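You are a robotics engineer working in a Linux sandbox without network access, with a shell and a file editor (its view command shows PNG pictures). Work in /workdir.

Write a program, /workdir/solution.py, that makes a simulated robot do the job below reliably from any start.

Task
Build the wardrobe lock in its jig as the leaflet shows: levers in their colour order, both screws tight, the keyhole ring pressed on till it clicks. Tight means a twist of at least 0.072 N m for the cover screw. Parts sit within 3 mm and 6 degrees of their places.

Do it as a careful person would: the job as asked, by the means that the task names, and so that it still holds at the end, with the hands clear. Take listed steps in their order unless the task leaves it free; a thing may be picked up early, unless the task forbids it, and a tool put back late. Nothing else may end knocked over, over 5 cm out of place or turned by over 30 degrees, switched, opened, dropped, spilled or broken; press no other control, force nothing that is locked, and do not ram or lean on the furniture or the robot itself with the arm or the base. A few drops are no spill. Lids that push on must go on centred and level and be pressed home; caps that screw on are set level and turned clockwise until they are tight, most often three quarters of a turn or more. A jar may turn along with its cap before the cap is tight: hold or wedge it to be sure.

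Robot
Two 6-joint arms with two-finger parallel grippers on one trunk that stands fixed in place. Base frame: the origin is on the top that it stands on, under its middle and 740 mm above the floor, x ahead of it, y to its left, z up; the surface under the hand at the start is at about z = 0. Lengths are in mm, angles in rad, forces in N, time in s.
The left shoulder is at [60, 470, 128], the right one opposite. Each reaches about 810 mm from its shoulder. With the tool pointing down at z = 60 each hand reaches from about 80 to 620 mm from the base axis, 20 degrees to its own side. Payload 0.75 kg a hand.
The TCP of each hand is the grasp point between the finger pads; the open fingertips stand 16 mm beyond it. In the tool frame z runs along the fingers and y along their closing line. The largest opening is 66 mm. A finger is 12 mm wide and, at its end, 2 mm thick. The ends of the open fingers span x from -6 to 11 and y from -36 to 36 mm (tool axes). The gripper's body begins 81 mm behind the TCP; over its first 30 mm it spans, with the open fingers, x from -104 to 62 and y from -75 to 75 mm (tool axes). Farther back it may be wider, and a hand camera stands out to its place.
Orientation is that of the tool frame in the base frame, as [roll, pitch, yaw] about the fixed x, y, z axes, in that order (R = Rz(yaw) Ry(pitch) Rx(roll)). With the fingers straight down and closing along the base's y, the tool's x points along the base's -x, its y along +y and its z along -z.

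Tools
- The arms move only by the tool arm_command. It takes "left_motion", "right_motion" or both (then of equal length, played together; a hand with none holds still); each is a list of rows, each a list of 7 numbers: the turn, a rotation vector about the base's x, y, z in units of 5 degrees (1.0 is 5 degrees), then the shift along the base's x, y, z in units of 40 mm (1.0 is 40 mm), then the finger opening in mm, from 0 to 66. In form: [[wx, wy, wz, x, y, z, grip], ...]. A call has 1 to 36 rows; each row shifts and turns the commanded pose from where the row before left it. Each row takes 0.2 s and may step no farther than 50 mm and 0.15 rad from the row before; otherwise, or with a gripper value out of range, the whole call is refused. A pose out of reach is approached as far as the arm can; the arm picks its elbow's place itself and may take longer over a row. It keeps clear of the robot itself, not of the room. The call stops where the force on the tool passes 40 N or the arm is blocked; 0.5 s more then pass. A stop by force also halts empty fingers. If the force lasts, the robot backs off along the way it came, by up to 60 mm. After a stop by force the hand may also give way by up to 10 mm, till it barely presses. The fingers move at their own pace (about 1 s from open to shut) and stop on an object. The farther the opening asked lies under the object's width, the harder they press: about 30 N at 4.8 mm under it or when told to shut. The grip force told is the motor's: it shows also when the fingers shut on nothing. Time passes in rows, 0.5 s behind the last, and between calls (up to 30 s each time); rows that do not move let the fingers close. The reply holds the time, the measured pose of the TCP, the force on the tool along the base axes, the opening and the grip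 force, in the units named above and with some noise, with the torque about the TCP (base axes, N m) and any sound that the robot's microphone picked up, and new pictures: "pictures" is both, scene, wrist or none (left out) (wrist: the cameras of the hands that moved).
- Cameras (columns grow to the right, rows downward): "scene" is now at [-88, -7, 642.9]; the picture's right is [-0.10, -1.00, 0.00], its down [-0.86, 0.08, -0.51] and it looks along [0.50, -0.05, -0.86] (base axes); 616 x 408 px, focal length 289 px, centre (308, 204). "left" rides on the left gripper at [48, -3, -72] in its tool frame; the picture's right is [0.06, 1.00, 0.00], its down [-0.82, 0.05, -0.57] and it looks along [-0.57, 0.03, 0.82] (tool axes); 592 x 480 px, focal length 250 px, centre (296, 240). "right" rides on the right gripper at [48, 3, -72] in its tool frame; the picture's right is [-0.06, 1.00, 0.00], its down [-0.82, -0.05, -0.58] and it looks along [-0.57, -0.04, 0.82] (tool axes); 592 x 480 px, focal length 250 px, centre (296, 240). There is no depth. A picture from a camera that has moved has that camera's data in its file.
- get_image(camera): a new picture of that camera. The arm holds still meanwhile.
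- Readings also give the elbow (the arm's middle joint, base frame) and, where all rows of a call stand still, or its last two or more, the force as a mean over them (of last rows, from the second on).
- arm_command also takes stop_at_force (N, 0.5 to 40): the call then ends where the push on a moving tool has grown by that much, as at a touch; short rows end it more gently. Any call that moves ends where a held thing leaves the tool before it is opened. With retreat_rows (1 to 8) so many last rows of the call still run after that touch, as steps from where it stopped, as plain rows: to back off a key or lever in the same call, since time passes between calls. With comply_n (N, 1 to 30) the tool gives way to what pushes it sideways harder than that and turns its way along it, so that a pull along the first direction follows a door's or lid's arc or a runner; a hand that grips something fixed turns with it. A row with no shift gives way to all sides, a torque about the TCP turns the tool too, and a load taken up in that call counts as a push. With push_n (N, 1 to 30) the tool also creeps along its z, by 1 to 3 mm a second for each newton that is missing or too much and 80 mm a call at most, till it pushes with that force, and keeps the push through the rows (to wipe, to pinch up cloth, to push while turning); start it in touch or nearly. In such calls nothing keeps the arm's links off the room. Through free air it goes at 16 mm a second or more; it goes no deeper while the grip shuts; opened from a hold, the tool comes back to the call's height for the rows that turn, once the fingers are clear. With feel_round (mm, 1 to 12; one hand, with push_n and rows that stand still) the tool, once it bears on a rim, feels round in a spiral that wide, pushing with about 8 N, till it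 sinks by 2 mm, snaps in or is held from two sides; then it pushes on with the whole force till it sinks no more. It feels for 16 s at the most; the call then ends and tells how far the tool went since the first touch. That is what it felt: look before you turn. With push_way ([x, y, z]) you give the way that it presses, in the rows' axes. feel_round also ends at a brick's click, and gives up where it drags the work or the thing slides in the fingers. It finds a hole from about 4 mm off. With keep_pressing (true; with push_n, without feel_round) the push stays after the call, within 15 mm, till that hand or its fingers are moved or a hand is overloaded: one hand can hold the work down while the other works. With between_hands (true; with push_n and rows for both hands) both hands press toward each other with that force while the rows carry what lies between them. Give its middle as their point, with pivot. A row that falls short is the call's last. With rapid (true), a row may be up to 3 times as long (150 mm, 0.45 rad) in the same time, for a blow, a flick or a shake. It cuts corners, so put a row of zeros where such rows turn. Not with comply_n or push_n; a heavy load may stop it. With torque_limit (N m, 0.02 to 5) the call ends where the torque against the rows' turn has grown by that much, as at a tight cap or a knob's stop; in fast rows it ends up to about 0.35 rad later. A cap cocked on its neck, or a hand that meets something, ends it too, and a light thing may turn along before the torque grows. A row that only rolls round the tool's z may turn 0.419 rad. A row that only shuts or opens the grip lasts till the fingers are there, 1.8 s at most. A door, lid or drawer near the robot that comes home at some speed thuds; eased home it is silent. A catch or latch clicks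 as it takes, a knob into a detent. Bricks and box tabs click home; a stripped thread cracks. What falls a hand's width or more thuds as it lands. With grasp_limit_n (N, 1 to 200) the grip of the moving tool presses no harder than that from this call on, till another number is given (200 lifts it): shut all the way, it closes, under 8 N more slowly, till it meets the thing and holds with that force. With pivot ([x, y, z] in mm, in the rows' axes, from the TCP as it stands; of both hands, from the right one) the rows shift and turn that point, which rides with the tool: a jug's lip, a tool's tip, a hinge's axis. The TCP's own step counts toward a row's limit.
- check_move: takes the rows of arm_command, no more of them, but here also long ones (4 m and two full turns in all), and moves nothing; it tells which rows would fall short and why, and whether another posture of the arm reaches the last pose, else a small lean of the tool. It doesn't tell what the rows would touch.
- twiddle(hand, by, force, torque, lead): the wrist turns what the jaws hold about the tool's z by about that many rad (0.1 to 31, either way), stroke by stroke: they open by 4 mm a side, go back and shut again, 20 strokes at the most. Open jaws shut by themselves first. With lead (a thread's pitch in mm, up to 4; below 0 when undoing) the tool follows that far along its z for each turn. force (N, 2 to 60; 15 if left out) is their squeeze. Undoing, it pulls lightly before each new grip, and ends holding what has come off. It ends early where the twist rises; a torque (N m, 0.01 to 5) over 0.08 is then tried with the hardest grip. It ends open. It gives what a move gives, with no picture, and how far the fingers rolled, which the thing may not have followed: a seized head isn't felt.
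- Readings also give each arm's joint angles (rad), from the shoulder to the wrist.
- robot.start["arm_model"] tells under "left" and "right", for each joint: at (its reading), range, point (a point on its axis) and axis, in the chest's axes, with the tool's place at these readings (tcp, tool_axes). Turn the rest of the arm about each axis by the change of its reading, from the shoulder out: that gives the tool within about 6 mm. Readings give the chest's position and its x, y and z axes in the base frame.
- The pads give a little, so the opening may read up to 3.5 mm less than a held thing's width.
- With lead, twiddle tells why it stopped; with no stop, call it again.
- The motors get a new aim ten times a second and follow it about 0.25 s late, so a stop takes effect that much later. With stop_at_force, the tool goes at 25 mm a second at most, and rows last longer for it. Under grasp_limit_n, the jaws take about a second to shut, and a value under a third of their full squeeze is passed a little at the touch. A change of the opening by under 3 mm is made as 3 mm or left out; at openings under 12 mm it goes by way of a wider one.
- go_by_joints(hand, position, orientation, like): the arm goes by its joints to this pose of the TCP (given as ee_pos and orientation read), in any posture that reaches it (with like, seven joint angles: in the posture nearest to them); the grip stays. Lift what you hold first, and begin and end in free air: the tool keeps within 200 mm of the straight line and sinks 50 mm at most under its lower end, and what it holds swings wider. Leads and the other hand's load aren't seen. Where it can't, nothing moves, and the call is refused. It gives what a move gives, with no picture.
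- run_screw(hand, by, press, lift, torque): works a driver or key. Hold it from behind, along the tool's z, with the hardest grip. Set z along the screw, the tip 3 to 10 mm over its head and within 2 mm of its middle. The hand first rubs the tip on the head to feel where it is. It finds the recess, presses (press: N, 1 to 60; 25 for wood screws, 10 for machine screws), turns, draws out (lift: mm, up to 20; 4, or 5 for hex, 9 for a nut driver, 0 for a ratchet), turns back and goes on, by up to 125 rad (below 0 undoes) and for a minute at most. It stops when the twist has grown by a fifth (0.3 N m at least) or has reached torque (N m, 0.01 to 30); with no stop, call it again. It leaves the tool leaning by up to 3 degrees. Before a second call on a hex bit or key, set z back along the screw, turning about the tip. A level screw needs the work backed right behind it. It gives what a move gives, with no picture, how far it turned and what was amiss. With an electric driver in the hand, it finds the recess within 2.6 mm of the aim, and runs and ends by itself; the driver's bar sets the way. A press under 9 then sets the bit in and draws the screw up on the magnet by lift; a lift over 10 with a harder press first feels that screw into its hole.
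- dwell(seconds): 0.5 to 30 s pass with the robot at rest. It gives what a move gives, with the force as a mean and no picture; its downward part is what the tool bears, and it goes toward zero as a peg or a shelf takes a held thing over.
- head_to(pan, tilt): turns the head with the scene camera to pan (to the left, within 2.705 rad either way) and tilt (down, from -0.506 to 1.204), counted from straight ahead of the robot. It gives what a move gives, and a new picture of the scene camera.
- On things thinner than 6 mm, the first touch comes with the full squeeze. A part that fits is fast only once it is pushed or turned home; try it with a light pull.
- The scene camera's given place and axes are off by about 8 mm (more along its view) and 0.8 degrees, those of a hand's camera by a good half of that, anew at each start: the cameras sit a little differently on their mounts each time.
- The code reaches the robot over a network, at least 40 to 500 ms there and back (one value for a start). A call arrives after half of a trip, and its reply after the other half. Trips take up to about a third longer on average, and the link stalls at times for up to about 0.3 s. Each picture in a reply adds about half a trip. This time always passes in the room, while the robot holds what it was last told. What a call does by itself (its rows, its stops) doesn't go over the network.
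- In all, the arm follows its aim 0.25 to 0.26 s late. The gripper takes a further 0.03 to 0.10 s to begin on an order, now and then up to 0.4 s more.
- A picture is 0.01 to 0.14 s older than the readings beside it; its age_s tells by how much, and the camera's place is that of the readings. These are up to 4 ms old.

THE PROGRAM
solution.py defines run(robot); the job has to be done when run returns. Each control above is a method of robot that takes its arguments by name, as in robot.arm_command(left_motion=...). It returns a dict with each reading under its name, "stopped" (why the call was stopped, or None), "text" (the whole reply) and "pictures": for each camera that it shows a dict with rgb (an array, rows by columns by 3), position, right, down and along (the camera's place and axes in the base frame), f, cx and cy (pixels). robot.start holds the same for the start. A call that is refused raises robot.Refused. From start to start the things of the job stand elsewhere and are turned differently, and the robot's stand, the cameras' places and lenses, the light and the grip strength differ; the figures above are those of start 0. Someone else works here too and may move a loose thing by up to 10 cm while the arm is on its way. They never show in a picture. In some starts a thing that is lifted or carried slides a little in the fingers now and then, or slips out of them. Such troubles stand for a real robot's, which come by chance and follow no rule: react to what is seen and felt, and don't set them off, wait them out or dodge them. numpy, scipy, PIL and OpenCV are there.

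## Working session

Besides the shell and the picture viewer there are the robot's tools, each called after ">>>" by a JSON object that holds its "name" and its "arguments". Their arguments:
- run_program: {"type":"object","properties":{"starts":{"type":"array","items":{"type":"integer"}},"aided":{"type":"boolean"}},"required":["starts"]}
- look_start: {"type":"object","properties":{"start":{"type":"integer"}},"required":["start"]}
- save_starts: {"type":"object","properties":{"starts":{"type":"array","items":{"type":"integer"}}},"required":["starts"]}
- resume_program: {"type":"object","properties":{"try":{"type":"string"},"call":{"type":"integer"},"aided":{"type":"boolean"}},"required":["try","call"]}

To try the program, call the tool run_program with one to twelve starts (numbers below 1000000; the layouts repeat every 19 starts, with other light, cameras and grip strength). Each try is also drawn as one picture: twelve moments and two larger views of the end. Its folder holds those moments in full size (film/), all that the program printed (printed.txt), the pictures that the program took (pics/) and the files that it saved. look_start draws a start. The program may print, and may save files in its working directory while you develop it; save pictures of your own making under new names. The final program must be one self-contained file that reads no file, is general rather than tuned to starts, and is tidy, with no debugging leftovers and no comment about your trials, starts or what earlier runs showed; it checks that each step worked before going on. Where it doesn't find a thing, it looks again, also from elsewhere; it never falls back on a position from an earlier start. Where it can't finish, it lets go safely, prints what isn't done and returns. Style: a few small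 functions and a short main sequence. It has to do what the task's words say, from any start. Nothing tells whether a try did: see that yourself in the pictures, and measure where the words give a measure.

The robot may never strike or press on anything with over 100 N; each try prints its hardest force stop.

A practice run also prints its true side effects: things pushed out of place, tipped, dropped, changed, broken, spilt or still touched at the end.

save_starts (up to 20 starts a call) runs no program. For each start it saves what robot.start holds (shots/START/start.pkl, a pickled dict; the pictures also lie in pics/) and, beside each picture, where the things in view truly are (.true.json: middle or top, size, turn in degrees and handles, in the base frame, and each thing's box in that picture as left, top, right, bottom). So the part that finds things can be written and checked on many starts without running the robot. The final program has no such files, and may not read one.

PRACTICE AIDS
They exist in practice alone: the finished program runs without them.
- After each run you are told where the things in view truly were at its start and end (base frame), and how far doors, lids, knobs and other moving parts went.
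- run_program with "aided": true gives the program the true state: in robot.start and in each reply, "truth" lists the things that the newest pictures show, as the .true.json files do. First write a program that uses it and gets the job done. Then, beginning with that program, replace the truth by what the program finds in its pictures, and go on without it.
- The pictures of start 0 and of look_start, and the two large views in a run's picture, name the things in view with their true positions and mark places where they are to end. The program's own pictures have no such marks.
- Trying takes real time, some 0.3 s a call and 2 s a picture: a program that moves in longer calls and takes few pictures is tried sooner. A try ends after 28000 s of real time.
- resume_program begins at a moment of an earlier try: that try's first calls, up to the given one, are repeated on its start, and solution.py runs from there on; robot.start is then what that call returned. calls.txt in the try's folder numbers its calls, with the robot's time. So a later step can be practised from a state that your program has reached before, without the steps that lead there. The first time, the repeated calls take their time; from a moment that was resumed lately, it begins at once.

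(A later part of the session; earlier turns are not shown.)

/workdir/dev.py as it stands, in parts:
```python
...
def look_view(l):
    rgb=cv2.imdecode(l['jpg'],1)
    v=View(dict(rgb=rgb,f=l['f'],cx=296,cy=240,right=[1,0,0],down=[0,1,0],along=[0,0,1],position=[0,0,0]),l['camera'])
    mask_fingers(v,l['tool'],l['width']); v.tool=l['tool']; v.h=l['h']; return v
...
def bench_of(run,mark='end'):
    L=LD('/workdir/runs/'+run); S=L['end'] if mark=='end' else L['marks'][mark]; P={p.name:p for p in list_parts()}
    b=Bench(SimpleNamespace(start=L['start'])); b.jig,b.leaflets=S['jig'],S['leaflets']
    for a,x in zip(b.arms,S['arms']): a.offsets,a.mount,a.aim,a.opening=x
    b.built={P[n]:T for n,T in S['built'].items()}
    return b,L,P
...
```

>>> {"name": "run_program", "arguments": {"starts": [47,55,38,39,41,42,46,50], "aided": true}}

```text
start 47: the program ran to its end; ended at 4354 s after 1666 calls; force stops 1, the hardest at 50 N; side effects: none; picture: runs/076_start47/film.png
truly, at the start (base frame, mm): lock case middle [221.0, -225.0, 27.0], turned -83.0 degrees; lock bolt middle [313.0, -239.0, 31.0], turned -90.0 degrees; guide sleeve middle [431.0, 110.0, 9.0], turned -53.0 degrees; key barrel middle [455.0, -220.0, 14.0], turned -58.0 degrees; red lock lever middle [351.0, 258.0, 23.0], turned -90.0 degrees; white lock lever middle [232.0, 158.0, 23.0], turned -90.0 degrees; blue lock lever middle [293.0, 265.0, 23.0], turned -87.0 degrees; purple lock lever middle [355.0, 162.0, 23.0], turned -84.0 degrees; green lock lever middle [236.0, 260.0, 23.0], turned -89.0 degrees; black lock lever middle [292.0, 162.0, 23.0], turned -94.0 degrees; lock cover middle [388.0, -245.0, 23.0], turned -87.0 degrees; cover screw middle [451.0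, -9.0, 4.0], turned 87.0 degrees; keyhole ring middle [390.0, 62.0, 13.0], turned -147.0 degrees; lock leaflet middle [582.0, -30.0, 133.0], turned -90.0 degrees; cross screwdriver middle [436.0, -352.0, 15.0], turned -2.0 degrees
truly, at the end (base frame, mm): lock case middle [254.0, -29.0, 27.0], turned -90.0 degrees; lock bolt middle [263.0, -16.0, 24.0], turned -90.0 degrees; lock cover middle [254.0, -29.0, 34.0], turned -90.0 degrees; cover screw middle [235.0, 11.0, 37.0], turned 127.0 degrees; keyhole ring middle [390.0, 62.0, 13.0], turned -147.0 degrees; cross screwdriver middle [436.0, -363.0, 15.0], turned 1.0 degrees; new spring middle [243.0, 510.0, 20.0], turned -90.0 degrees; bridge plate middle [283.0, 690.0, 92.0], turned -90.0 degrees; latch tongue middle [293.0, 690.0, 87.0], turned -90.0 degrees; handle leaflet middle [582.0, 690.0, 133.0], turned -90.0 degrees
Not done: the first screw was not found. Parts that are not in the lock: first screw, keyhole ring.
cpu 667 looks 503 calls 1666

start 55: the program ran to its end; ended at 2952 s after 1320 calls; force stops 1, the hardest at 47 N; side effects: none; picture: runs/076_start55/film.png
truly, at the start (base frame, mm): lock case middle [152.0, -184.0, 21.0], turned -35.0 degrees; lock bolt middle [313.0, -339.0, 31.0], turned -90.0 degrees; key barrel middle [367.0, -115.0, 23.0], turned 102.0 degrees; red lock lever middle [351.0, 158.0, 23.0], turned -90.0 degrees; white lock lever middle [232.0, 58.0, 23.0], turned -90.0 degrees; blue lock lever middle [290.0, 158.0, 23.0], turned -90.0 degrees; purple lock lever middle [334.0, 74.0, 18.0], turned -96.0 degrees; green lock lever middle [230.0, 158.0, 23.0], turned -90.0 degrees; black lock lever middle [276.0, 71.0, 18.0],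 turned -92.0 degrees; lock cover middle [380.0, -341.0, 23.0], turned -91.0 degrees; cover screw middle [444.0, -29.0, 4.0], turned -3.0 degrees; keyhole ring middle [54.0, -306.0, 4.0], turned 72.0 degrees; lock leaflet middle [573.0, -136.0, 133.0], turned -89.0 degrees; cross screwdriver middle [284.0, -487.0, 15.0], turned 32.0 degrees; new spring middle [243.0, 410.0, 20.0], turned -90.0 degrees
truly, at the end (base frame, mm): lock case middle [253.0, -129.0, 27.0], turned -89.0 degrees; lock bolt middle [262.0, -117.0, 24.0], turned -89.0 degrees; guide sleeve middle [246.0, -98.0, 24.0], turned 124.0 degrees; red lock lever middle [260.0, -138.0, 19.0], turned -86.0 degrees; white lock lever middle [258.0, -124.0, 22.0], turned -99.0 degrees; blue lock lever middle [290.0, 158.0, 23.0], turned -90.0 degrees; purple lock lever middle [334.0, 74.0, 18.0], turned -96.0 degrees; green lock lever middle [230.0, 158.0, 23.0], turned -90.0 degrees; black lock lever middle [276.0, 71.0, 18.0], turned -92.0 degrees; lock cover middle [380.0, -341.0, 23.0], turned -91.0 degrees; keyhole ring middle [54.0, -306.0, 4.0], turned 72.0 degrees; bridge plate middle [283.0, 590.0, 92.0], turned -90.0 degrees; latch tongue middle [293.0, 590.0, 87.0], turned -90.0 degrees; cross screwdriver middle [284.0, -487.0, 15.0], turned 32.0 degrees; new spring middle [243.0, 410.0, 20.0], turned -90.0 degrees; handle leaflet middle [581.0, 590.0, 133.0], turned -90.0 degrees
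Not done: the white lever could not be seated. Parts that are not in the lock: white lever, blue lever, purple lever, green lever, black lever, cover, first screw, second screw, keyhole ring.
cpu 368 looks 312 calls 1320

start 38: the program ran to its end; ended at 2414 s after 1184 calls; force stops 0; side effects: none; picture: runs/076_start38/film.png
truly, at the start (base frame, mm): lock case middle [212.0, -105.0, 21.0], turned 3.0 degrees; lock bolt middle [363.0, -289.0, 31.0], turned -90.0 degrees; key barrel middle [120.0, -156.0, 14.0], turned 167.0 degrees; red lock lever middle [401.0, 208.0, 23.0], turned -90.0 degrees; white lock lever middle [282.0, 108.0, 23.0], turned -90.0 degrees; blue lock lever middle [344.0, 191.0, 23.0], turned -81.0 degrees; purple lock lever middle [402.0, 108.0, 23.0], turned -90.0 degrees; green lock lever middle [283.0, 208.0, 23.0], turned -88.0 degrees; black lock lever middle [341.0, 108.0, 23.0], turned -90.0 degrees; lock cover middle [438.0, -290.0, 23.0], turned -90.0 degrees; cover screw middle [509.0, -290.0, 4.0], turned -59.0 degrees; cover screw middle [488.0, -180.0, 4.0], turned 63.0 degrees; cross screwdriver middle [287.0, -436.0, 15.0], turned -20.0 degrees; lock leaflet middle [629.0, -46.0, 133.0], turned -90.0 degrees; new spring middle [293.0, 460.0, 20.0], turned -90.0 degrees
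truly, at the end (base frame, mm): lock case middle [303.0, -79.0, 27.0], turned -90.0 degrees; lock bolt middle [314.0, -67.0, 24.0], turned -91.0 degrees; key barrel middle [287.0, -79.0, 29.0], turned 102.0 degrees; lock cover middle [304.0, -79.0, 34.0], turned -91.0 degrees; cover screw middle [286.0, -38.0, 32.0], turned 112.0 degrees; cover screw middle [285.0, -120.0, 32.0], turned 95.0 degrees; keyhole ring middle [287.0, -79.0, 39.0], turned 75.0 degrees; new spring middle [293.0, 460.0, 20.0], turned -90.0 degrees; cross screwdriver middle [286.0, -434.0, 15.0], turned -22.0 degrees; bridge plate middle [333.0, 640.0, 92.0], turned -90.0 degrees; latch tongue middle [343.0, 640.0, 87.0], turned -90.0 degrees; handle leaflet middle [631.0, 640.0, 133.0], turned -90.0 degrees
Done: the lock is built, both screws are tight and the keyhole ring has clicked.
cpu 141 looks 190 calls 1184

start 39: the program ran to its end; ended at 1884 s after 841 calls; force stops 0; side effects: none; picture: runs/076_start39/film.png
truly, at the start (base frame, mm): lock case middle [137.0, -235.0, 26.0], turned -4.0 degrees; lock bolt middle [263.0, -189.0, 31.0], turned -90.0 degrees; key barrel middle [327.0, -77.0, 23.0], turned -110.0 degrees; red lock lever middle [301.0, 308.0, 23.0], turned -90.0 degrees; white lock lever middle [182.0, 208.0, 23.0], turned -90.0 degrees; blue lock lever middle [244.0, 303.0, 23.0], turned -89.0 degrees; purple lock lever middle [302.0, 208.0, 23.0], turned -90.0 degrees; green lock lever middle [183.0, 303.0, 23.0], turned -88.0 degrees; black lock lever middle [241.0, 208.0, 23.0], turned -90.0 degrees; lock cover middle [338.0, -196.0, 23.0], turned -88.0 degrees; keyhole ring middle [93.0, 29.0, 4.0], turned 165.0 degrees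; lock leaflet middle [512.0, 2.0, 133.0], turned -84.0 degrees; cross screwdriver middle [195.0, -336.0, 15.0], turned 6.0 degrees; new spring middle [193.0, 560.0, 20.0], turned -90.0 degrees
truly, at the end (base frame, mm): lock case middle [203.0, 20.0, 27.0], turned -90.0 degrees; lock bolt middle [213.0, 29.0, 24.0], turned -90.0 degrees; key barrel middle [187.0, 20.0, 29.0], turned -12.0 degrees; lock cover middle [203.0, 20.0, 34.0], turned -91.0 degrees; cover screw middle [185.0, 61.0, 32.0], turned 153.0 degrees; cover screw middle [185.0, -21.0, 32.0], turned 161.0 degrees; keyhole ring middle [187.0, 20.0, 39.0], turned -144.0 degrees; cross screwdriver middle [192.0, -341.0, 15.0], turned 0.0 degrees; new spring middle [193.0, 560.0, 20.0], turned -90.0 degrees; latch tongue middle [243.0, 740.0, 87.0], turned -90.0 degrees; bridge plate middle [233.0, 740.0, 92.0], turned -90.0 degrees; handle leaflet middle [532.0, 740.0, 133.0], turned -90.0 degrees
Done: the lock is built, both screws are tight and the keyhole ring has clicked.
cpu 124 looks 163 calls 841

start 41: the program ran to its end; ended at 1927 s after 896 calls; force stops 0; side effects: none; picture: runs/076_start41/film.png
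truly, at the start (base frame, mm): lock case middle [214.0, -266.0, 27.0], turned 90.0 degrees; lock bolt middle [313.0, -239.0, 31.0], turned -90.0 degrees; key barrel middle [328.0, 73.0, 14.0], turned 80.0 degrees; red lock lever middle [352.0, 250.0, 23.0], turned -90.0 degrees; white lock lever middle [233.0, 178.0, 23.0], turned -93.0 degrees; blue lock lever middle [293.0, 250.0, 23.0], turned -89.0 degrees; purple lock lever middle [352.0, 158.0, 23.0], turned -90.0 degrees; green lock lever middle [230.0, 258.0, 23.0], turned -90.0 degrees; black lock lever middle [295.0, 169.0, 23.0], turned -89.0 degrees; lock cover middle [388.0, -247.0, 23.0], turned -90.0 degrees; keyhole ring middle [442.0, -14.0, 4.0], turned 49.0 degrees; lock leaflet middle [582.0, -30.0, 133.0], turned -90.0 degrees; cross screwdriver middle [378.0, -397.0, 15.0], turned 26.0 degrees
truly, at the end (base frame, mm): lock case middle [253.0, -29.0, 27.0], turned -90.0 degrees; lock bolt middle [263.0, -19.0, 24.0], turned -90.0 degrees; key barrel middle [236.0, -30.0, 29.0], turned 79.0 degrees; lock cover middle [252.0, -30.0, 34.0], turned -90.0 degrees; cover screw middle [235.0, 11.0, 32.0], turned 124.0 degrees; keyhole ring middle [236.0, -30.0, 39.0], turned -69.0 degrees; cross screwdriver middle [376.0, -396.0, 15.0], turned 25.0 degrees; new spring middle [243.0, 510.0, 20.0], turned -90.0 degrees; bridge plate middle [283.0, 690.0, 92.0], turned -90.0 degrees; latch tongue middle [293.0, 690.0, 87.0], turned -90.0 degrees; handle leaflet middle [582.0, 690.0, 133.0], turned -90.0 degrees
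Done: the lock is built, both screws are tight and the keyhole ring has clicked.
cpu 122 looks 159 calls 896

start 42: the program ran to its end; ended at 1978 s after 865 calls; force stops 0; side effects: none; picture: runs/076_start42/film.png
truly, at the start (base frame, mm): lock case middle [90.0, -142.0, 21.0], turned 14.0 degrees; lock bolt middle [227.0, -188.0, 21.0], turned -83.0 degrees; guide sleeve middle [73.0, 222.0, 9.0], turned 141.0 degrees; key barrel middle [276.0, -42.0, 14.0], turned 150.0 degrees; red lock lever middle [301.0, 308.0, 23.0], turned -90.0 degrees; white lock lever middle [182.0, 208.0, 23.0], turned -90.0 degrees; blue lock lever middle [240.0, 308.0, 23.0], turned -90.0 degrees; purple lock lever middle [301.0, 223.0, 23.0], turned -92.0 degrees; green lock lever middle [182.0, 302.0, 23.0], turned -86.0 degrees; black lock lever middle [241.0, 208.0, 23.0], turned -90.0 degrees; lock cover middle [338.0, -190.0, 23.0], turned -90.0 degrees; cover screw middle [360.0, 75.0, 4.0], turned -166.0 degrees; cover screw middle [282.0, 120.0, 4.0], turned -22.0 degrees; keyhole ring middle [280.0, 11.0, 4.0], turned -79.0 degrees; lock leaflet middle [503.0, 43.0, 133.0], turned -86.0 degrees; cross screwdriver middle [336.0, -294.0, 15.0], turned 3.0 degrees
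truly, at the end (base frame, mm): lock case middle [203.0, 20.0, 27.0], turned -90.0 degrees; lock bolt middle [214.0, 30.0, 24.0], turned -90.0 degrees; key barrel middle [187.0, 20.0, 29.0], turned 65.0 degrees; lock cover middle [204.0, 20.0, 34.0], turned -90.0 degrees; cover screw middle [185.0, 61.0, 32.0], turned 159.0 degrees; cover screw middle [185.0, -21.0, 32.0], turned 111.0 degrees; keyhole ring middle [187.0, 20.0, 39.0], turned -83.0 degrees; cross screwdriver middle [333.0, -292.0, 15.0], turned 2.0 degrees; new spring middle [193.0, 560.0, 20.0], turned -90.0 degrees; handle leaflet middle [531.0, 740.0, 133.0], turned -90.0 degrees; lock leaflet middle [506.0, 44.0, 133.0], turned -86.0 degrees
Done: the lock is built, both screws are tight and the keyhole ring has clicked.
cpu 134 looks 170 calls 865

start 46: the program ran to its end; ended at 2262 s after 1098 calls; force stops 0; side effects: none; picture: runs/076_start46/film.png
truly, at the start (base frame, mm): lock case middle [231.0, -304.0, 27.0], turned 132.0 degrees; lock bolt middle [313.0, -339.0, 31.0], turned -90.0 degrees; guide sleeve middle [451.0, 3.0, 9.0], turned 73.0 degrees; key barrel middle [445.0, -145.0, 14.0], turned 151.0 degrees; red lock lever middle [351.0, 158.0, 23.0], turned -90.0 degrees; white lock lever middle [231.0, 62.0, 23.0], turned -97.0 degrees; blue lock lever middle [294.0, 149.0, 23.0], turned -87.0 degrees; purple lock lever middle [324.0, 53.0, 13.0], turned -82.0 degrees; green lock lever middle [230.0, 158.0, 23.0], turned -90.0 degrees; black lock lever middle [291.0, 58.0, 23.0], turned -90.0 degrees; lock cover middle [390.0, -346.0, 23.0], turned -90.0 degrees; keyhole ring middle [445.0, 61.0, 4.0], turned 109.0 degrees; lock leaflet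 middle [582.0, -130.0, 133.0], turned -90.0 degrees; cross screwdriver middle [312.0, -512.0, 15.0], turned 32.0 degrees; new spring middle [243.0, 410.0, 20.0], turned -90.0 degrees
truly, at the end (base frame, mm): lock case middle [253.0, -130.0, 27.0], turned -91.0 degrees; lock bolt middle [263.0, -117.0, 24.0], turned -90.0 degrees; key barrel middle [236.0, -129.0, 29.0], turned -5.0 degrees; lock cover middle [253.0, -129.0, 34.0], turned -90.0 degrees; cover screw middle [236.0, -88.0, 32.0], turned 96.0 degrees; cover screw middle [235.0, -170.0, 32.0], turned 91.0 degrees; keyhole ring middle [237.0, -129.0, 39.0], turned 88.0 degrees; latch tongue middle [293.0, 590.0, 87.0], turned -90.0 degrees; bridge plate middle [283.0, 590.0, 92.0], turned -90.0 degrees; cross screwdriver middle [311.0, -514.0, 15.0], turned 34.0 degrees; new spring middle [243.0, 410.0, 20.0], turned -90.0 degrees; handle leaflet middle [582.0, 590.0, 133.0], turned -90.0 degrees; lock leaflet middle [582.0, -130.0, 133.0], turned -90.0 degrees
Done: the lock is built, both screws are tight and the keyhole ring has clicked.
cpu 158 looks 176 calls 1098

start 50: the program ran to its end; ended at 2079 s after 865 calls; force stops 2, the hardest at 40 N; side effects: none; picture: runs/076_start50/film.png
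truly, at the start (base frame, mm): lock case middle [205.0, -311.0, 22.0], turned -33.0 degrees; lock bolt middle [348.0, -293.0, 21.0], turned -89.0 degrees; guide sleeve middle [470.0, -81.0, 9.0], turned 158.0 degrees; red lock lever middle [401.0, 208.0, 23.0], turned -90.0 degrees; white lock lever middle [282.0, 108.0, 23.0], turned -90.0 degrees; blue lock lever middle [337.0, 207.0, 23.0], turned -92.0 degrees; purple lock lever middle [402.0, 108.0, 23.0], turned -90.0 degrees; green lock lever middle [285.0, 200.0, 23.0], turned -87.0 degrees; black lock lever middle [327.0, 116.0, 19.0], turned -97.0 degrees; lock cover middle [438.0, -290.0, 23.0], turned -90.0 degrees; cover screw middle [490.0, -9.0, 4.0], turned -21.0 degrees; cover screw middle [488.0, -199.0, 4.0], turned -118.0 degrees; keyhole ring middle [502.0, 48.0, 4.0], turned 98.0 degrees; lock leaflet middle [632.0, -80.0, 133.0], turned -90.0 degrees; cross screwdriver middle [303.0, -406.0, 15.0], turned 2.0 degrees; new spring middle [293.0, 460.0, 20.0], turned -90.0 degrees
truly, at the end (base frame, mm): lock case middle [303.0, -79.0, 27.0], turned -90.0 degrees; lock bolt middle [314.0, -69.0, 24.0], turned -90.0 degrees; key barrel middle [287.0, -79.0, 29.0], turned -145.0 degrees; lock cover middle [304.0, -79.0, 34.0], turned -90.0 degrees; cover screw middle [285.0, -38.0, 32.0], turned 103.0 degrees; cover screw middle [285.0, -120.0, 32.0], turned 99.0 degrees; keyhole ring middle [287.0, -79.0, 39.0], turned 6.0 degrees; new spring middle [293.0, 460.0, 20.0], turned -90.0 degrees; cross screwdriver middle [303.0, -405.0, 15.0], turned 0.0 degrees; bridge plate middle [333.0, 640.0, 92.0], turned -90.0 degrees; latch tongue middle [343.0, 640.0, 87.0], turned -90.0 degrees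; handle leaflet middle [631.0, 640.0, 133.0], turned -90.0 degrees; lock leaflet middle [632.0, -80.0, 133.0], turned -90.0 degrees
Done: the lock is built, both screws are tight and the keyhole ring has clicked.
cpu 125 looks 158 calls 865
```

```bash
cd /workdir; cat n.sh s.sh; echo; ./n.sh 076_start55 "done red lever" "settle" 140 | cut -c1-210
```

```text
#!/bin/bash
# n.sh run from-pattern [exclude] [count]
awk "/$2/{f=1} f" runs/$1/notes.txt | grep -Ev "${3:-XXXX}" | sed 's/  */ /g; s/\[ /[/g; s/ \]/]/g; s/stopped in row.*the torque grew.*/TQ/; s/the force on the tool passed its limit at/FORCE/; s/(the readings are from.*//; s/approached as far as the arm can//' | cut -c1-170 | head -${4:-1000}
#!/bin/bash
# s.sh run from [count]: compact notes for the screw phase
./n.sh $1 "$2" "settle|down \[| miss |scraped| held | plan | hover |${4:-XXXX}" 2000 | sed 's/ wall.*sim/ sim/; s/\[(\[/[/; s/)\]//; s/, /,/g' | cut -c1-135 | awk '/touch|part way/{l=$0; sub(/^[^ ]* (touch|part way) /,"",l); printf "%s%s; ", ($2=="touch"?"T" substr($1,1,index($1,"/")-1) ": ":""), l; n=1; next} /spun/{printf "w%s ", $3; n=1; next} /rolled/{printf "r%s ", $NF; n=1; next} {if(n)print ""; n=0; print}' | head -${3:-60}

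315/85 ==== done red lever wall 482 cpu 66 sim 740
319/87 inspect white lever False 0.81 tilt 2.57 [-2.3 -1.3 1.6] 
320/87 plan right 3.71 -0.00 [-5. 0. -1.8] 19
322/88 hover 0.76 230 [-0.1 -0. 0.1]
325/88 down [18.4 1. -1.2]
327/88 grip -1.24 18.70 [-0.4 0.9 1.3]
330/89 held 0.63 203 [-0. 0.2 -0.1 0.3 0.3 -1.2] [([263, -137, 57], -88, 3)]
330/89 miss [2.9 1. 34.7]
332/90 held 0.61 203 [0. 0. -0. 0.3 -0.2 -0.] [([261, -138, 52], -90, 2)]
332/90 miss [0.3 0.1 30.1]
342/90 !! arm_command stopped in row 4 (right hand): the held thing left the tool; the commanded pose is now the measured one []
347/91 seated 0.30 off 0.43 askew 1.27 False [([262, -122, 22], -90, 0)]
349/92 seated 0.31 off 1.30 askew 0.93 False [([262, -122, 22], -90, 0)]
353/94 refit white lever 0.41 tilt 1.72 [-1.5 -17.6 -3.] [([262, -122, 22], -90, 0)]
353/94 inspect white lever False 0.00 tilt 0.00 [-24.5 -1.5 4.4] 
356/95 again 85 11902
356/95 change 0.85 [262. -108. 18.1]
356/95 inspect white lever True 0.67 tilt 1.73 [-2.7 -1.5 0.2] [([262, -122, 22], -90, 0)]
357/95 plan right 25.83 8.00 [-5.4 -2.7 -1.8] 19
359/96 hover 0.69 209 [0.3 0. -0.4]
362/96 down [19. 8.1 7.7]
362/96 blocked [1.7 1.6 -7.5]
367/98 refit white lever 0.72 tilt 2.48 [-2.3 -1.7 -0.5] [([262, -122, 22], -90, 0)]
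368/98 plan right 29.17 24.00 [-6.2 -2.7 -1.5] 19
370/99 hover 0.66 211 [-0.4 0.2 0.]
374/99 down [19. 6.6 6.5 6.3]
374/99 blocked [3.8 -0. -5.2]
379/101 refit white lever 0.71 tilt 2.45 [-2.5 -1.3 0.3] [([262, -122, 22], -90, 0)]
380/101 plan right 27.80 -0.00 [-5. 0. -1.8] 19
382/102 hover 0.68 211 [0.2 -1. 0.4]
384/102 down [18.1 12.4]
384/102 blocked [-0.7 -1. -12.4]
394/102 down [24. 12.3 9.8 6.4 4. 3.2 3.2 3.1]
395/102 !! arm_command stopped in row 4 (right hand): the force on the tool changed by as much as was asked; the commanded pose now lies on the row's line, as far along a
395/102 dragged [45. 0. 0.] [6.2 -0.3 0.4]
400/104 refit white lever 0.0 tilt 3.15 [28.1 -0.6 -4.7] [([266, -122, 22], -91, 0)]
400/104 inspect white lever False 0.00 tilt 0.00 [16.7 15.6 2.2] 
403/105 again 85 15096
403/105 change 0.74 [266. -108. 18.1]
407/107 inspect white lever True 0.73 tilt 3.50 [-2.3 -1.5 -0.4] [([266, -122, 22], -91, 0)]
408/107 plan right 31.44 -0.00 [-5. 0. -1.8] 19
410/108 hover 0.66 191 [-0.1 -0. 0.4]
412/108 down [18.2 13.5]
412/108 blocked [-0.7 0.7 -13.4]
417/110 refit white lever 0.73 tilt 2.30 [-2.9 -1.3 0.2] [([266, -122, 22], -91, 0)]
418/110 plan right 30.63 -0.00 [-5. 0. -1.8] 19
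420/111 hover 0.72 206 [0.2 -0.7 -0.2]
423/111 down [17.4 13.4]
423/111 blocked [-0.6 -1.1 -13.4]
428/113 refit white lever 0.67 tilt 2.01 [-2.3 -1.4 -0.2] [([266, -122, 22], -91, 0)]
429/113 plan right 33.38 -0.00 [-5. 0. -1.8] 19
431/114 hover 0.65 204 [-0.4 -0.1 -0.2]
435/114 down [18.1 14.2]
435/114 blocked [0.6 1.3 -14.1]
446/114 down [22.8 12.5 9.7 7.5 5. 3.6 3.5 3.5 3.5]
447/114 !! arm_command stopped in row 5 (right hand): the force on the tool changed by as much as was asked; the commanded pose now lies on the row's line, as far along a
447/114 dragged [45. 0. 0.] [2.2 1.6 -0.2]
452/116 refit white lever 0.0 tilt 2.07 [45.5 4. -5.4] [([266, -122, 22], -92, 0)]
452/116 inspect white lever False 0.00 tilt 0.00 [21. 15.4 2.] 
455/117 again 85 12906
455/117 change 0.72 [266. -108. 18.1]
459/119 inspect white lever True 0.70 tilt 2.62 [-2.7 -1.8 0.6] [([266, -122, 22], -92, 0)]
460/119 plan right 31.31 -0.00 [-5. 0. -1.8] 19
462/120 hover 0.70 196 [0.1 -0.4 -0.3]
464/120 down [18.5 13.3]
464/120 blocked [-0.6 -0.3 -13.3]
469/122 refit white lever 0.64 tilt 1.33 [-2.2 -1.8 0.1] [([266, -122, 22], -92, 0)]
470/122 plan right 34.89 -0.00 [-49. 0. -1.8] 19
472/123 hover 0.65 195 [-0.1 0.3 0.3]
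474/123 down [17.7 13.6]
474/123 blocked [1.3 0.7 -13.6]
479/125 refit white lever 0.73 tilt 2.88 [-2.7 -1.4 0.] [([266, -122, 22], -92, 0)]
480/125 plan right 33.69 -0.00 [-5. 0. -1.8] 19
482/126 hover 0.64 201 [0. -0.3 -0.1]
486/126 down [18.2 13.3]
486/126 blocked [0. 0.7 -13.3]
496/126 down [23.8 12.2 9.3 7.2 3.8 3.4 3.3 3.2]
497/126 !! arm_command stopped in row 5 (right hand): the force on the tool changed by as much as was asked; the commanded pose now lies on the row's line, as far along a
497/126 dragged [45. 0. 0.] [3. 1.1 0.5]
502/128 refit white lever 0.0 tilt 2.76 [45.6 3.9 -4.1] [([266, -122, 22], -91, 0)]
502/128 inspect white lever False 0.00 tilt 0.00 [20.9 15.4 2.1] 
505/129 again 85 11956
505/129 change 0.72 [266. -108. 18.1]
509/131 inspect white lever True 0.72 tilt 2.93 [-2.1 -1.5 -0.4] [([266, -122, 22], -91, 0)]
510/131 plan right 36.83 -0.00 [-49. 0. -1.8] 19
512/132 hover 0.62 197 [0.2 -0. 0.]
515/132 down [18.2 10.1 9.9]
515/132 blocked [-0.2 -2.2 -9.8]
520/134 refit white lever 0.64 tilt 1.31 [-1.9 -1.5 -0.5] [([266, -122, 22], -91, 0)]
521/134 plan right 38.47 -16.00 [-4.2 0. -1.7] 19
523/135 hover 0.63 193 [-0.5 -0.1 0.5]
525/135 down [17.9 15.3]
525/135 blocked [-4.1 0.5 -14.7]
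530/137 refit white lever 0.71 tilt 3.24 [-2.5 -1.4 0.2] [([266, -122, 22], -91, 0)]
531/137 plan right 33.94 -0.00 [-5. 0. -1.8] 19
533/138 hover 0.67 190 [0.6 -0.4 -0.3]
536/138 down [17.7 13.2]
536/138 blocked [-1.3 -1.9 -13.1]
547/138 down [23.3 12.2 9.9 7.7 4.8 3.3 3.3 3.2 3.1]
548/138 !! arm_command stopped in row 4 (right hand): the force on the tool changed by as much as was asked; the commanded pose now lies on the row's line, as far along a
548/138 dragged [45. 0. 0.] [3. 0.3 0.3]
553/140 refit white lever 0.0 tilt 3.82 [44.7 -6.8 -3.9] [([267, -122, 22], -91, 0)]
553/140 inspect white lever False 0.00 tilt 0.00 [20.1 15.4 2.] 
556/141 again 85 13500
556/141 change 0.72 [266. -108. 18.1]
560/143 inspect white lever True 0.73 tilt 2.90 [-3.3 -1.6 0.2] [([267, -122, 22], -91, 0)]
561/143 plan right 35.49 -16.00 [-5.8 0. -1.7] 19
563/144 hover 0.63 187 [-0.1 -0.8 0.3]
567/144 down [18.7 3.4 3.1 2.9]
569/144 grip 4.24 20.90 [-2. -3.8 -3.7]
577/146 refit white lever 0.73 tilt 2.00 [-2.8 -2. 0.1] [([265, -122, 22], -84, 0)]
578/146 plan right 28.21 -0.00 [-5. 0. -1.8] 19
580/147 hover 0.70 211 [-0.2 0. -0.]
586/147 down [18. 2.7 2.4 2.3 2.2]
588/147 grip 2.67 22.00 [-0.3 3.3 -2.6]
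596/149 refit white lever 0.73 tilt 3.18 [-2.8 -1.9 -0.] [([264, -123, 22], -91, 0)]
597/149 plan right 26.34 8.00 [-5.4 -2.7 -1.8] 19
599/150 hover 0.69 213 [0. -0.2 -0.5]
601/150 down [19.2 9.6]
601/150 blocked [3.1 1.4 -9.2]
606/152 refit white lever 0.74 tilt 2.40 [-3.5 -2. 0.6] [([265, -122, 22], -91, 0)]
607/152 plan right 27.00 -0.00 [-5. 0. -1.8] 19
609/153 hover 0.70 211 [0.3 -1.2 0.1]
611/153 down [17.6 12.7]
611/153 blocked [0.3 -1.2 -12.6]
616/155 refit white lever 0.69 tilt 1.62 [-3. -1.9 -0.3] [([265, -122, 22], -91, 0)]
617/155 plan right 31.12 -0.00 [-5. 0. -1.8] 19
619/156 hover 0.67 212 [-0.1 -0.3 0.3]
621/156 down [18.7 13.8]
621/156 blocked [0.6 1. -13.8]
632/156 down [23.7 12. 9.8 7.6 4.9 3.7 3.6 3.5 3.5]
633/156 !! arm_command stopped in row 4 (right hand): the force on the tool changed by as much as was asked; the commanded pose now lies on the row's line, as far along a
633/156 dragged [45. 0. 0.] [4.8 0.4 0.6]
638/158 refit white lever 0.0 tilt 1.38 [44.8 -10.4 -5.] [([266, -122, 22], -93, 0)]
638/158 inspect white lever False 0.11 tilt 0.08 [44.1 83.7 3.4] 
641/159 again 85 16634
641/159 change 0.73 [266. -108. 18.1]
645/161 inspect white lever True 0.68 tilt 1.74 [-2.5 -1.6 -0.1] [([266, -122, 22], -93, 0)]
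646/161 plan right 31.89 -0.00 [-5. 0. -1.8] 19
648/162 hover 0.63 193 [-0. -0.5 0.1]
```

```bash
cd /workdir && cat mv.py; cat dev.py | head -60; ./n.sh 076_start55 "done guide" "settle" 14 | cut -c1-200
```

```text
from dev import *
def mv(run,c0,c1):
    b,L,P=bench_of(run); A={a.hand:a for a in b.arms}; f=lambda v:' '.join('%.1f'%x for x in v)
    for m in L['moves']:
        if c0<=m[0]<=c1:
            a=A[m[1]]; r=apply(inv(b.jig)@a.tool_at(m[4]),TIP)
            print(m[0], f(r),'| lead',f(apply(inv(b.jig)@a.tool_at(m[3]),TIP)-r),'| F',f(m[5]), '| w',m[7])
if __name__=='__main__': mv(sys.argv[1],int(sys.argv[2]),int(sys.argv[3]))
import glob,pickle,sys,json,time
for _f in sorted(glob.glob('/workdir/src/*.py')):
    exec(compile(open(_f).read(),_f,'exec'))
from ds import *
np.set_printoptions(precision=2,suppress=True,linewidth=160)
def overlay(view,items,s=3,box=None,others=(),label=None,margin=15):
    im=view.rgb; allp=[]
    for shape,T in items:
        P,t=visible_edges(view,shape,T,others)
        if len(P): allp.append(view.project(apply(T,P)))
    allp=np.vstack(allp) if allp else np.array([[0,0],[591,479.]])
    if box is None:
        x0,y0=np.maximum(allp.min(0)-margin,0).astype(int); x1,y1=np.minimum(allp.max(0)+margin,im.shape[1::-1]).astype(int)
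    else: x0,y0,x1,y1=box
    if s>20: s=s/max(x1-x0,y1-y0)
    c=crop(im,x0,y0,x1,y1,s,label,0,0.7)
    for u,v in allp:
        cv2.circle(c,(int((u-x0+.5)*s*16-8),int((v-y0+.5)*s*16-8)),12,(255,0,0),-1,cv2.LINE_AA,4)
    return c
def bundle(make,params,free,obs,iters=8,reaches=(3,2,1.5,1,1,.8,.7,.7),psig=1.0):
    """obs: list of [view,T]; refines params and poses"""
    p0=dict(params)
    for it in range(iters):
        reach=reaches[min(it,len(reaches)-1)]
        sh=make(params); eps=1e-4
        shs=[make({**params,k:params[k]+eps}) for k in free]
        n=len(free); H=np.eye(n)/psig**2; g=np.array([p0[k]-params[k] for k in free])/psig**2
        back=[];sc=[]
        for o in obs:
            view,T=o[:2]
            f=fit_edges([view],sh,T,spread(10,10,5,5),reaches=(reach,reach)); T=o[1]=f.T; sc.append(f.score)
            eye=apply(inv(T),view.eye); P,t=sh.edges(eye)
            keep=view.sees(apply(T,P))&(norm(np.cross(t,unit(P-eye)),axis=1)>.25)&~sh.hides(P,eye)
            off,st,J=edge_terms(view,P[keep],t[keep],T,reach)
            K=[]
            for s2 in shs:
                P2,_=s2.edges(eye)
                K.append(((P2-P)[keep]/eps*J[:,:3]).sum(1) if len(P2)==len(P) else np.zeros(keep.sum()))
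            K=np.array(K).T; w=st/(1+(off/(.6*reach))**2)**2
            A=J.T*w@J+np.diag(1/spread(10,10,5,5)**2); B=J.T*w@K
            H+=K.T*w@K-B.T@np.linalg.solve(A,B); g+=K.T@(w*off)-B.T@np.linalg.solve(A,J.T@(w*off))
            back.append((A,B,J.T@(w*off)))
        d=np.linalg.solve(H,g)
        for k,x in zip(free,d): params[k]+=x
        for o,(A,B,b) in zip(obs,back): o[1]=o[1]@from_twist(np.linalg.solve(A,b-B@d))
    print('scores',np.array(sc)); sd=np.sqrt(np.diag(inv(H)))
    print(', '.join(f'{k}={params[k]:.2f}({s:.2f})' for k,s in zip(free,sd)))
    return params
def rough_mask(view):
    g=cv2.GaussianBlur(view.rgb.astype('f4').max(2),(0,0),1)
    m=np.zeros(g.shape,'u1')
    cv2.fillPoly(m,[np.array([[0,215],[215,175],[222,215],[140,480],[0,480]]),np.array([[592,225],[365,180],[358,220],[440,480],[592,480]])],1)
    view.free=1-m
    return view
def multi(v,sh,T,r=8,n=1,sig=spread(8,6,3,4),reaches=(10,7,5,4,3,2,1.5,1.5),yaws=(0,)):
    best=None
    for dx in np.linspace(-r,r,2*n+1):
      for dy in np.linspace(-r,r,2*n+1):
       for a in yaws:
        f=fit_edges([v],sh,shift(dx,dy,0)@T@turn('z',a),sig,reaches=reaches)
257/75 ==== done guide sleeve wall 394 cpu 57 sim 618
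262/77 inspect red lever False 0.78 tilt 1.37 [0.1 -2.9 0.2] 
263/77 plan left 8.93 -24.00 [-3.8 -2.7 -1.5] 19
265/78 hover 0.71 232 [-0.3 0.1 0.2]
268/78 down [19.1 1.5 0.4]
270/78 grip 0.37 18.70 [-0.2 0.3 -0.3]
273/79 held 0.60 204 [0.1 -0.2 -3.2 0.3 -24.4 1.] [([261, -137, 32], -90, 23)]
273/79 miss [-0.1 3.5 21.3]
273/79 relay 7.63 [181. -0.1 -2.4] 0.00
278/79 down [44. 6.8 6.8 6.8 6.8]
287/81 refit red lever 0.81 tilt 1.56 [-2.5 -1.1 1.5] [([160, -4, 1], 0, 0)]
288/81 plan right 4.97 -0.00 [-5. 0. -1.8] 19
291/82 hover 0.73 232 [-0.1 0. 0.4]
296/82 down [18.3 2.3 2.3 2.3 2.3]
```

```bash
cd /workdir && ./s.sh 076_start47 "done cover " 110
```

```text
534/113 ==== done cover sim 1145
563/123 square 0.90 57.20 [0.8 -0.5 -0.9 0.4 0.1 -0.]
568/124 seated 0.90 off 1.00 askew 1.31 False [253,-30,34],-90,0
568/124 ==== done cover secured sim 1225
573/126 inspect first screw False 0.47 tilt 75.00 [5.4 -1.4 -1.3] 
577/128 inspect first screw False 0.59 tilt 74.94 [4.8 1.2 1.] 
585/129 grip 1.35 7.70 [-0.5 -2.5 -1.3]
T594: -2.40 5.46; [-0.9 -2.3] 0.03; [4.4 0.9] 6.25; 
610/132 seated 1 0.71 [5.9] [235,-73,37],110,25),([451,-9,4],87,75
612/133 seated 2 0.60 [4.1] [235,-73,37],110,25),([451,-9,4],87,75
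614/134 seated 3 0.60 [3.8] [235,-73,37],110,25),([451,-9,4],87,75
619/136 refit first screw 0.77 tilt 33.79 [4.3 0.3 -1.7] [235,-73,37],110,25
629/137 grip -1.11 7.90 [-0.4 -1.6 1.1]
T640: -2.40 -1.06; [-0.7 -2.3] 5.17; 
647/140 seated 1 0.42 [1.9] [232,-69,38],169,63
649/141 seated 2 0.42 [2.4] [232,-69,38],169,63
649/141 ==== done first screw sim 1392
657/142 square -0.88 57.20 [1. -0.7 0.9 0.1 0.1 0.2]
662/143 seated 0.89 off 0.70 askew 1.21 False [253,-30,34],-90,0
662/143 ==== done cover secured sim 1417
667/145 inspect second screw False 0.61 tilt 74.94 [6. -1.2 -1.8] 
677/146 grip 3.59 7.70 [-1.8 -1.8 -2.7]
T688: -2.40 3.44; [-1. -3.3] 0.07; [-0.4 3.3] 0.06; [0.4 0.1] 2.48; [0.4 -0.] 5.79; 
710/149 seated 1 0.71 [6.4] [232,-69,38],169,63),([234,11,37],127,0
712/150 seated 2 0.63 [2.] [232,-69,38],169,63),([234,11,37],127,0
712/150 ==== done second screw sim 1501
716/151 restated [-0.2 1.5 2.3 0.7 -2. -2.3]
w13.60 w7.70 w2.60 w2.60 
739/151 restated [1. 1.6 0.1 -1.2 0.9 -0.6]
w2.60 w2.60 w0.00 w0.00 
763/152 seated 1 0.45 [3.7] [218,-77,19],141,180),([234,11,37],127,0
765/153 seated 2 0.55 [4.5] [218,-77,19],141,180),([234,11,37],127,0
767/154 seated 3 0.48 [4.1] [218,-77,19],141,180),([234,11,37],127,0
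771/156 refit first screw 0.34 tilt 27.61 [6.5 -0.3 4.7] [218,-77,19],141,180),([234,11,37],127,0
771/156 inspect first screw False 0.01 tilt 74.96 [-14.9 30.9 -5.9] 
774/157 again 150 18593
774/157 change 0.31 [246. -84. 26.5]
774/157 inspect first screw True 0.67 tilt 173.79 [4.8 -0.6 1.5] [218,-77,19],141,180),([234,11,37],127,0
786/158 grip 3.64 2.60 [-2.8 0.2 -2.5]
792/160 refit first screw 0.68 tilt 0.56 [5. 0.3 -9.8] [220,-79,19],155,180),([234,11,37],128,0
798/161 blocked [2. 0.7 -7.1]
803/163 refit first screw 0.70 tilt 179.35 [4.1 1.5 -6.4] [220,-79,19],155,180),([234,11,37],128,0
810/166 refit first screw 0.71 tilt 177.18 [5.1 -0.1 -5.5] [220,-79,19],155,180),([234,11,37],128,0
816/167 !! arm_command stopped in row 9 (right hand): FORCE 50 N 
816/167 blocked [-9.2 1.3 -24.8]
821/169 refit first screw 0.72 tilt 175.61 [5.1 0.1 -4.8] [220,-79,19],155,180),([235,11,37],127,0
828/172 refit first screw 0.64 tilt 178.94 [3.9 1.7 -7.] [220,-79,19],155,180),([235,11,37],127,0
828/172 inspect first screw False 0.09 tilt 75.09 [-9.4 -39.3 -14.6] 
831/173 again 150 21397
831/173 change 0.44 [248. 10. 26.5]
835/175 inspect first screw True 0.85 tilt 0.94 [5.6 -0.2 -0.7] [220,-79,19],155,180),([235,11,37],127,0
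835/175 change 0.41 [240. -36. 26.5]
839/177 inspect first screw True 0.24 tilt 6.88 [8.8 -42.9 -11.7] [220,-79,19],155,180),([235,11,37],127,0
842/178 again 117 5791
842/178 change 0.36 [138. -50. 26.5]
846/180 inspect first screw True 0.01 tilt 77.16 [-67.3 31.5 -16.] [220,-79,19],155,180),([235,11,37],127,0
846/180 change 0.26 [134. -150. 26.5]
850/182 inspect first screw True 0.01 tilt 71.06 [-112.8 -60. -21.4] [220,-79,19],155,180),([235,11,37],127,0
853/183 again 115 5207
853/183 change 0.60 [102. -46. 14.5]
857/185 inspect first screw True 0.01 tilt 89.47 [-110.8 40.4 -22.3] [220,-79,19],155,180),([235,11,37],127,0
857/185 change 0.28 [308. -30. 14.5]
861/187 inspect first screw True 0.02 tilt 10.40 [77.1 -30.7 -32.6] [220,-79,19],155,180),([235,11,37],127,0
865/188 again 121 3089
865/188 change 0.50 [106. -20. 26.5]
870/190 inspect first screw True 0.00 tilt 48.48 [-126. -15.2 -18.8] [220,-79,19],155,180),([235,11,37],127,0
870/190 change 0.44 [218. -70. 26.5]
874/192 inspect first screw True 0.51 tilt 32.94 [2.4 1.2 4.9] [220,-79,19],155,180),([235,11,37],127,0
881/193 blocked [3.1 -5.9 -11.4]
892/193 dragged [-20. 0. 0.] [-17.2 -1.9 -8.7]
897/195 refit first screw 0.24 tilt 38.61 [-0.1 2.8 14.6] [221,-85,19],153,180),([235,11,37],127,0
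897/195 inspect first screw False 0.07 tilt 75.00 [-8.1 -33. -16.2] 
900/196 again 150 25930
900/196 change 0.51 [242. 10. 26.5]
904/198 inspect first screw True 0.84 tilt 4.80 [5.8 0.2 -0.1] [221,-85,19],153,180),([235,11,37],127,0
904/198 change 0.48 [242. -36. 26.5]
908/200 inspect first screw True 0.32 tilt 1.95 [5.3 -39.4 2.9] [221,-85,19],153,180),([235,11,37],127,0
911/201 again 115 11403
911/201 change 0.60 [98. -48. 26.5]
915/203 inspect first screw True 0.01 tilt 177.43 [-115.6 49.3 -13.4] [221,-85,19],153,180),([235,11,37],127,0
915/203 change 0.41 [218. -84. 26.5]
919/205 inspect first screw True 0.15 tilt 33.92 [-0.6 15. 15.2] [221,-85,19],153,180),([235,11,37],127,0
922/206 again 117 5563
922/206 change 0.37 [138. -48. 26.5]
926/208 inspect first screw True 0.01 tilt 64.24 [-69.5 30.3 -17.7] [221,-85,19],153,180),([235,11,37],127,0
926/208 change 0.20 [102. -70. 26.5]
930/210 inspect first screw True 0.01 tilt 64.89 [-116.7 42.8 -16.4] [221,-85,19],153,180),([235,11,37],127,0
934/211 again 121 5073
934/211 change 0.46 [110. -28. 14.5]
939/213 inspect first screw True 0.01 tilt 8.16 [-120.6 61.6 -16.2] [221,-85,19],153,180),([235,11,37],127,0
939/213 change 0.43 [304. -82. 14.5]
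943/215 inspect first screw True 0.23 tilt 77.79 [83.2 -29.3 -12.2] [221,-85,19],153,180),([235,11,37],127,0
973/228 inspect first screw False 0.04 tilt 74.86 [-17.9 41.1 -24.2] 
977/230 inspect first screw False 0.16 tilt 74.96 [220.1 -262.5 -5.2] 
981/232 inspect first screw False 0.53 tilt 75.00 [6.4 -0.7 -5.9] 
987/233 blocked [-1.4 3.4 -11.8]
992/235 refit first screw 0.64 tilt 176.62 [4.5 -0. 2.] [221,-85,19],153,180),([235,11,37],127,0
1003/236 grip 3.76 2.40 [-3.2 0.7 -2.2]
1009/238 refit first screw 0.75 tilt 174.62 [3.9 -1.1 -2.3] [223,-84,19],154,180),([235,11,37],127,0
1017/239 blocked [3.9 -1.7 -5.1]
1024/239 dragged [-39. -22.5 0.] [-36.2 -26.6 -8.8]
1029/241 refit first screw 0.02 tilt 72.93 [-23.2 -32.2 -4.1] [222,-83,19],153,180),([235,11,37],127,0
1029/241 inspect first screw False 0.11 tilt 74.98 [-12.9 -31.9 -16.8] 
1032/242 again 150 22491
1032/242 change 0.41 [248. 10. 26.5]
1036/244 inspect first screw True 0.80 tilt 7.05 [5.7 0.1 -0.] [235,11,37],127,0
1036/244 change 0.36 [192. 0. 26.5]
1040/246 inspect first screw True 0.02 tilt 77.90 [-35.6 -6.6 -24.4] [222,-83,19],153,180),([235,11,37],127,0
1043/247 again 221 1868
1043/247 change 0.28 [218. -88. 26.5]
```

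```bash
cd /workdir && python mv.py 076_start55 329 345; ./n.sh 076_start55 "291.82 hover" "settle" 16 | cut -c1-200; cat > t.py <<'EOF'
from dev import *
b,L,P=bench_of('076_start55')
ims=[look_view(L['looks'][i]).rgb for i in (90,91,96,len(L['looks'])-1)]
im=np.vstack([np.hstack([cv2.resize(x[40:320,130:470],None,fx=2,fy=2,interpolation=cv2.INTER_CUBIC) for x in ims[k:k+2]]) for k in (0,2)])
cv2.imwrite('v/a.png',im[...,::-1])
EOF
python t.py; cat tscr.py
```

```text
329 26.3 11.4 40.7 | lead 1.0 -1.4 -0.8 | F 1.4 1.9 6.0 | w 18.7
331 27.2 8.8 36.1 | lead 0.2 -0.2 -0.5 | F 1.4 2.0 5.2 | w 18.7
333 28.0 8.6 27.1 | lead -0.8 0.2 -0.5 | F 1.0 1.3 5.4 | w 18.7
334 27.1 8.8 26.0 | lead 0.1 -0.0 -1.9 | F 0.4 2.6 8.1 | w 18.7
335 26.8 9.6 23.7 | lead 0.4 -0.8 -2.1 | F 0.7 1.6 7.6 | w 18.7
336 26.9 9.8 21.7 | lead 0.3 -1.0 -2.7 | F 0.6 2.1 9.8 | w 18.5
337 26.3 10.5 21.2 | lead 1.0 -1.7 -4.7 | F 1.8 0.9 12.2 | w 18.5
338 26.1 10.7 20.7 | lead 1.1 -1.9 -6.2 | F 2.1 2.9 16.5 | w 18.5
339 26.1 10.6 19.8 | lead 1.1 -1.8 -7.3 | F 0.7 1.2 16.6 | w 18.5
340 26.5 10.8 17.8 | lead 0.7 -2.0 -7.3 | F 0.7 -1.3 16.5 | w 18.5
341 26.3 10.9 16.6 | lead 0.9 -2.1 -8.1 | F 0.4 -0.6 17.9 | w 18.5
343 27.5 9.9 9.8 | lead -3.2 1.6 6.5 | F -0.5 -0.7 -4.6 | w 13.9
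344 27.4 8.4 9.9 | lead -3.0 3.1 6.5 | F -2.6 -1.0 -1.7 | w 22.0
345 25.7 10.0 58.6 | lead -2.3 2.1 11.6 | F 0.1 0.0 -9.2 | w 22.9
import glob,re,sys,numpy as np
num=lambda s:[float(x) for x in re.findall(r'-?\d+\.?\d*',s)]
for run in sorted(sum((glob.glob('runs/'+a+'*') for a in sys.argv[1:]),[])):
    N=open(run+'/notes.txt').read().split('\n'); cur=None; which=1; on=False
    for i,l in enumerate(N):
        w=l.split()
        if len(w)<2: continue
        if 'done cover secured' in l: on=True
        if 'done first screw wall' in l: which=2
        if 'done second screw wall' in l: which=1
        if not on: continue
        if w[1]=='plan': plan=w[2][0]+w[4].split('.')[0]
        if w[1]=='held':
            t=[x for x in eval(l[l.index('[(['):]) if x[0][2]>25] if '[([' in l else []
            held=t[0][2] if t else None
        if w[1]=='touch':
            if cur is None: cur=dict(plan=plan,held=held,tr=[],call=w[0].split('/')[0])
            cur['tr'].append([float(w[3])]); 
        if w[1]=='part': cur['tr'][-1].append(num(l[l.index('['):]))
        if cur and (w[1]=='relay' or w[1]=='seated' or 'left the tool' in l):
            res='relay' if w[1]=='relay' else 'slip'
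            if w[1]=='seated':
                t=[x for x in eval(l[l.index('[(['):]) if x[0][2]>25] if '[([' in l else []
                bad=[x for x in t if x[0][2]!=37 or x[2]>3]
                res='OK' if not bad and t else 'BAD%s'%[(x[0][2],x[2]) for x in bad]
            print(run[7+5:],which,cur['call'],cur['plan'],'t%s'%cur['held'],res,'h',[t[0] for t in cur['tr']],' '.join('%.0f,%.0f:%.1f'%tuple(p) for p in cur['tr'][-1][1:][-4:])); cur=None
```

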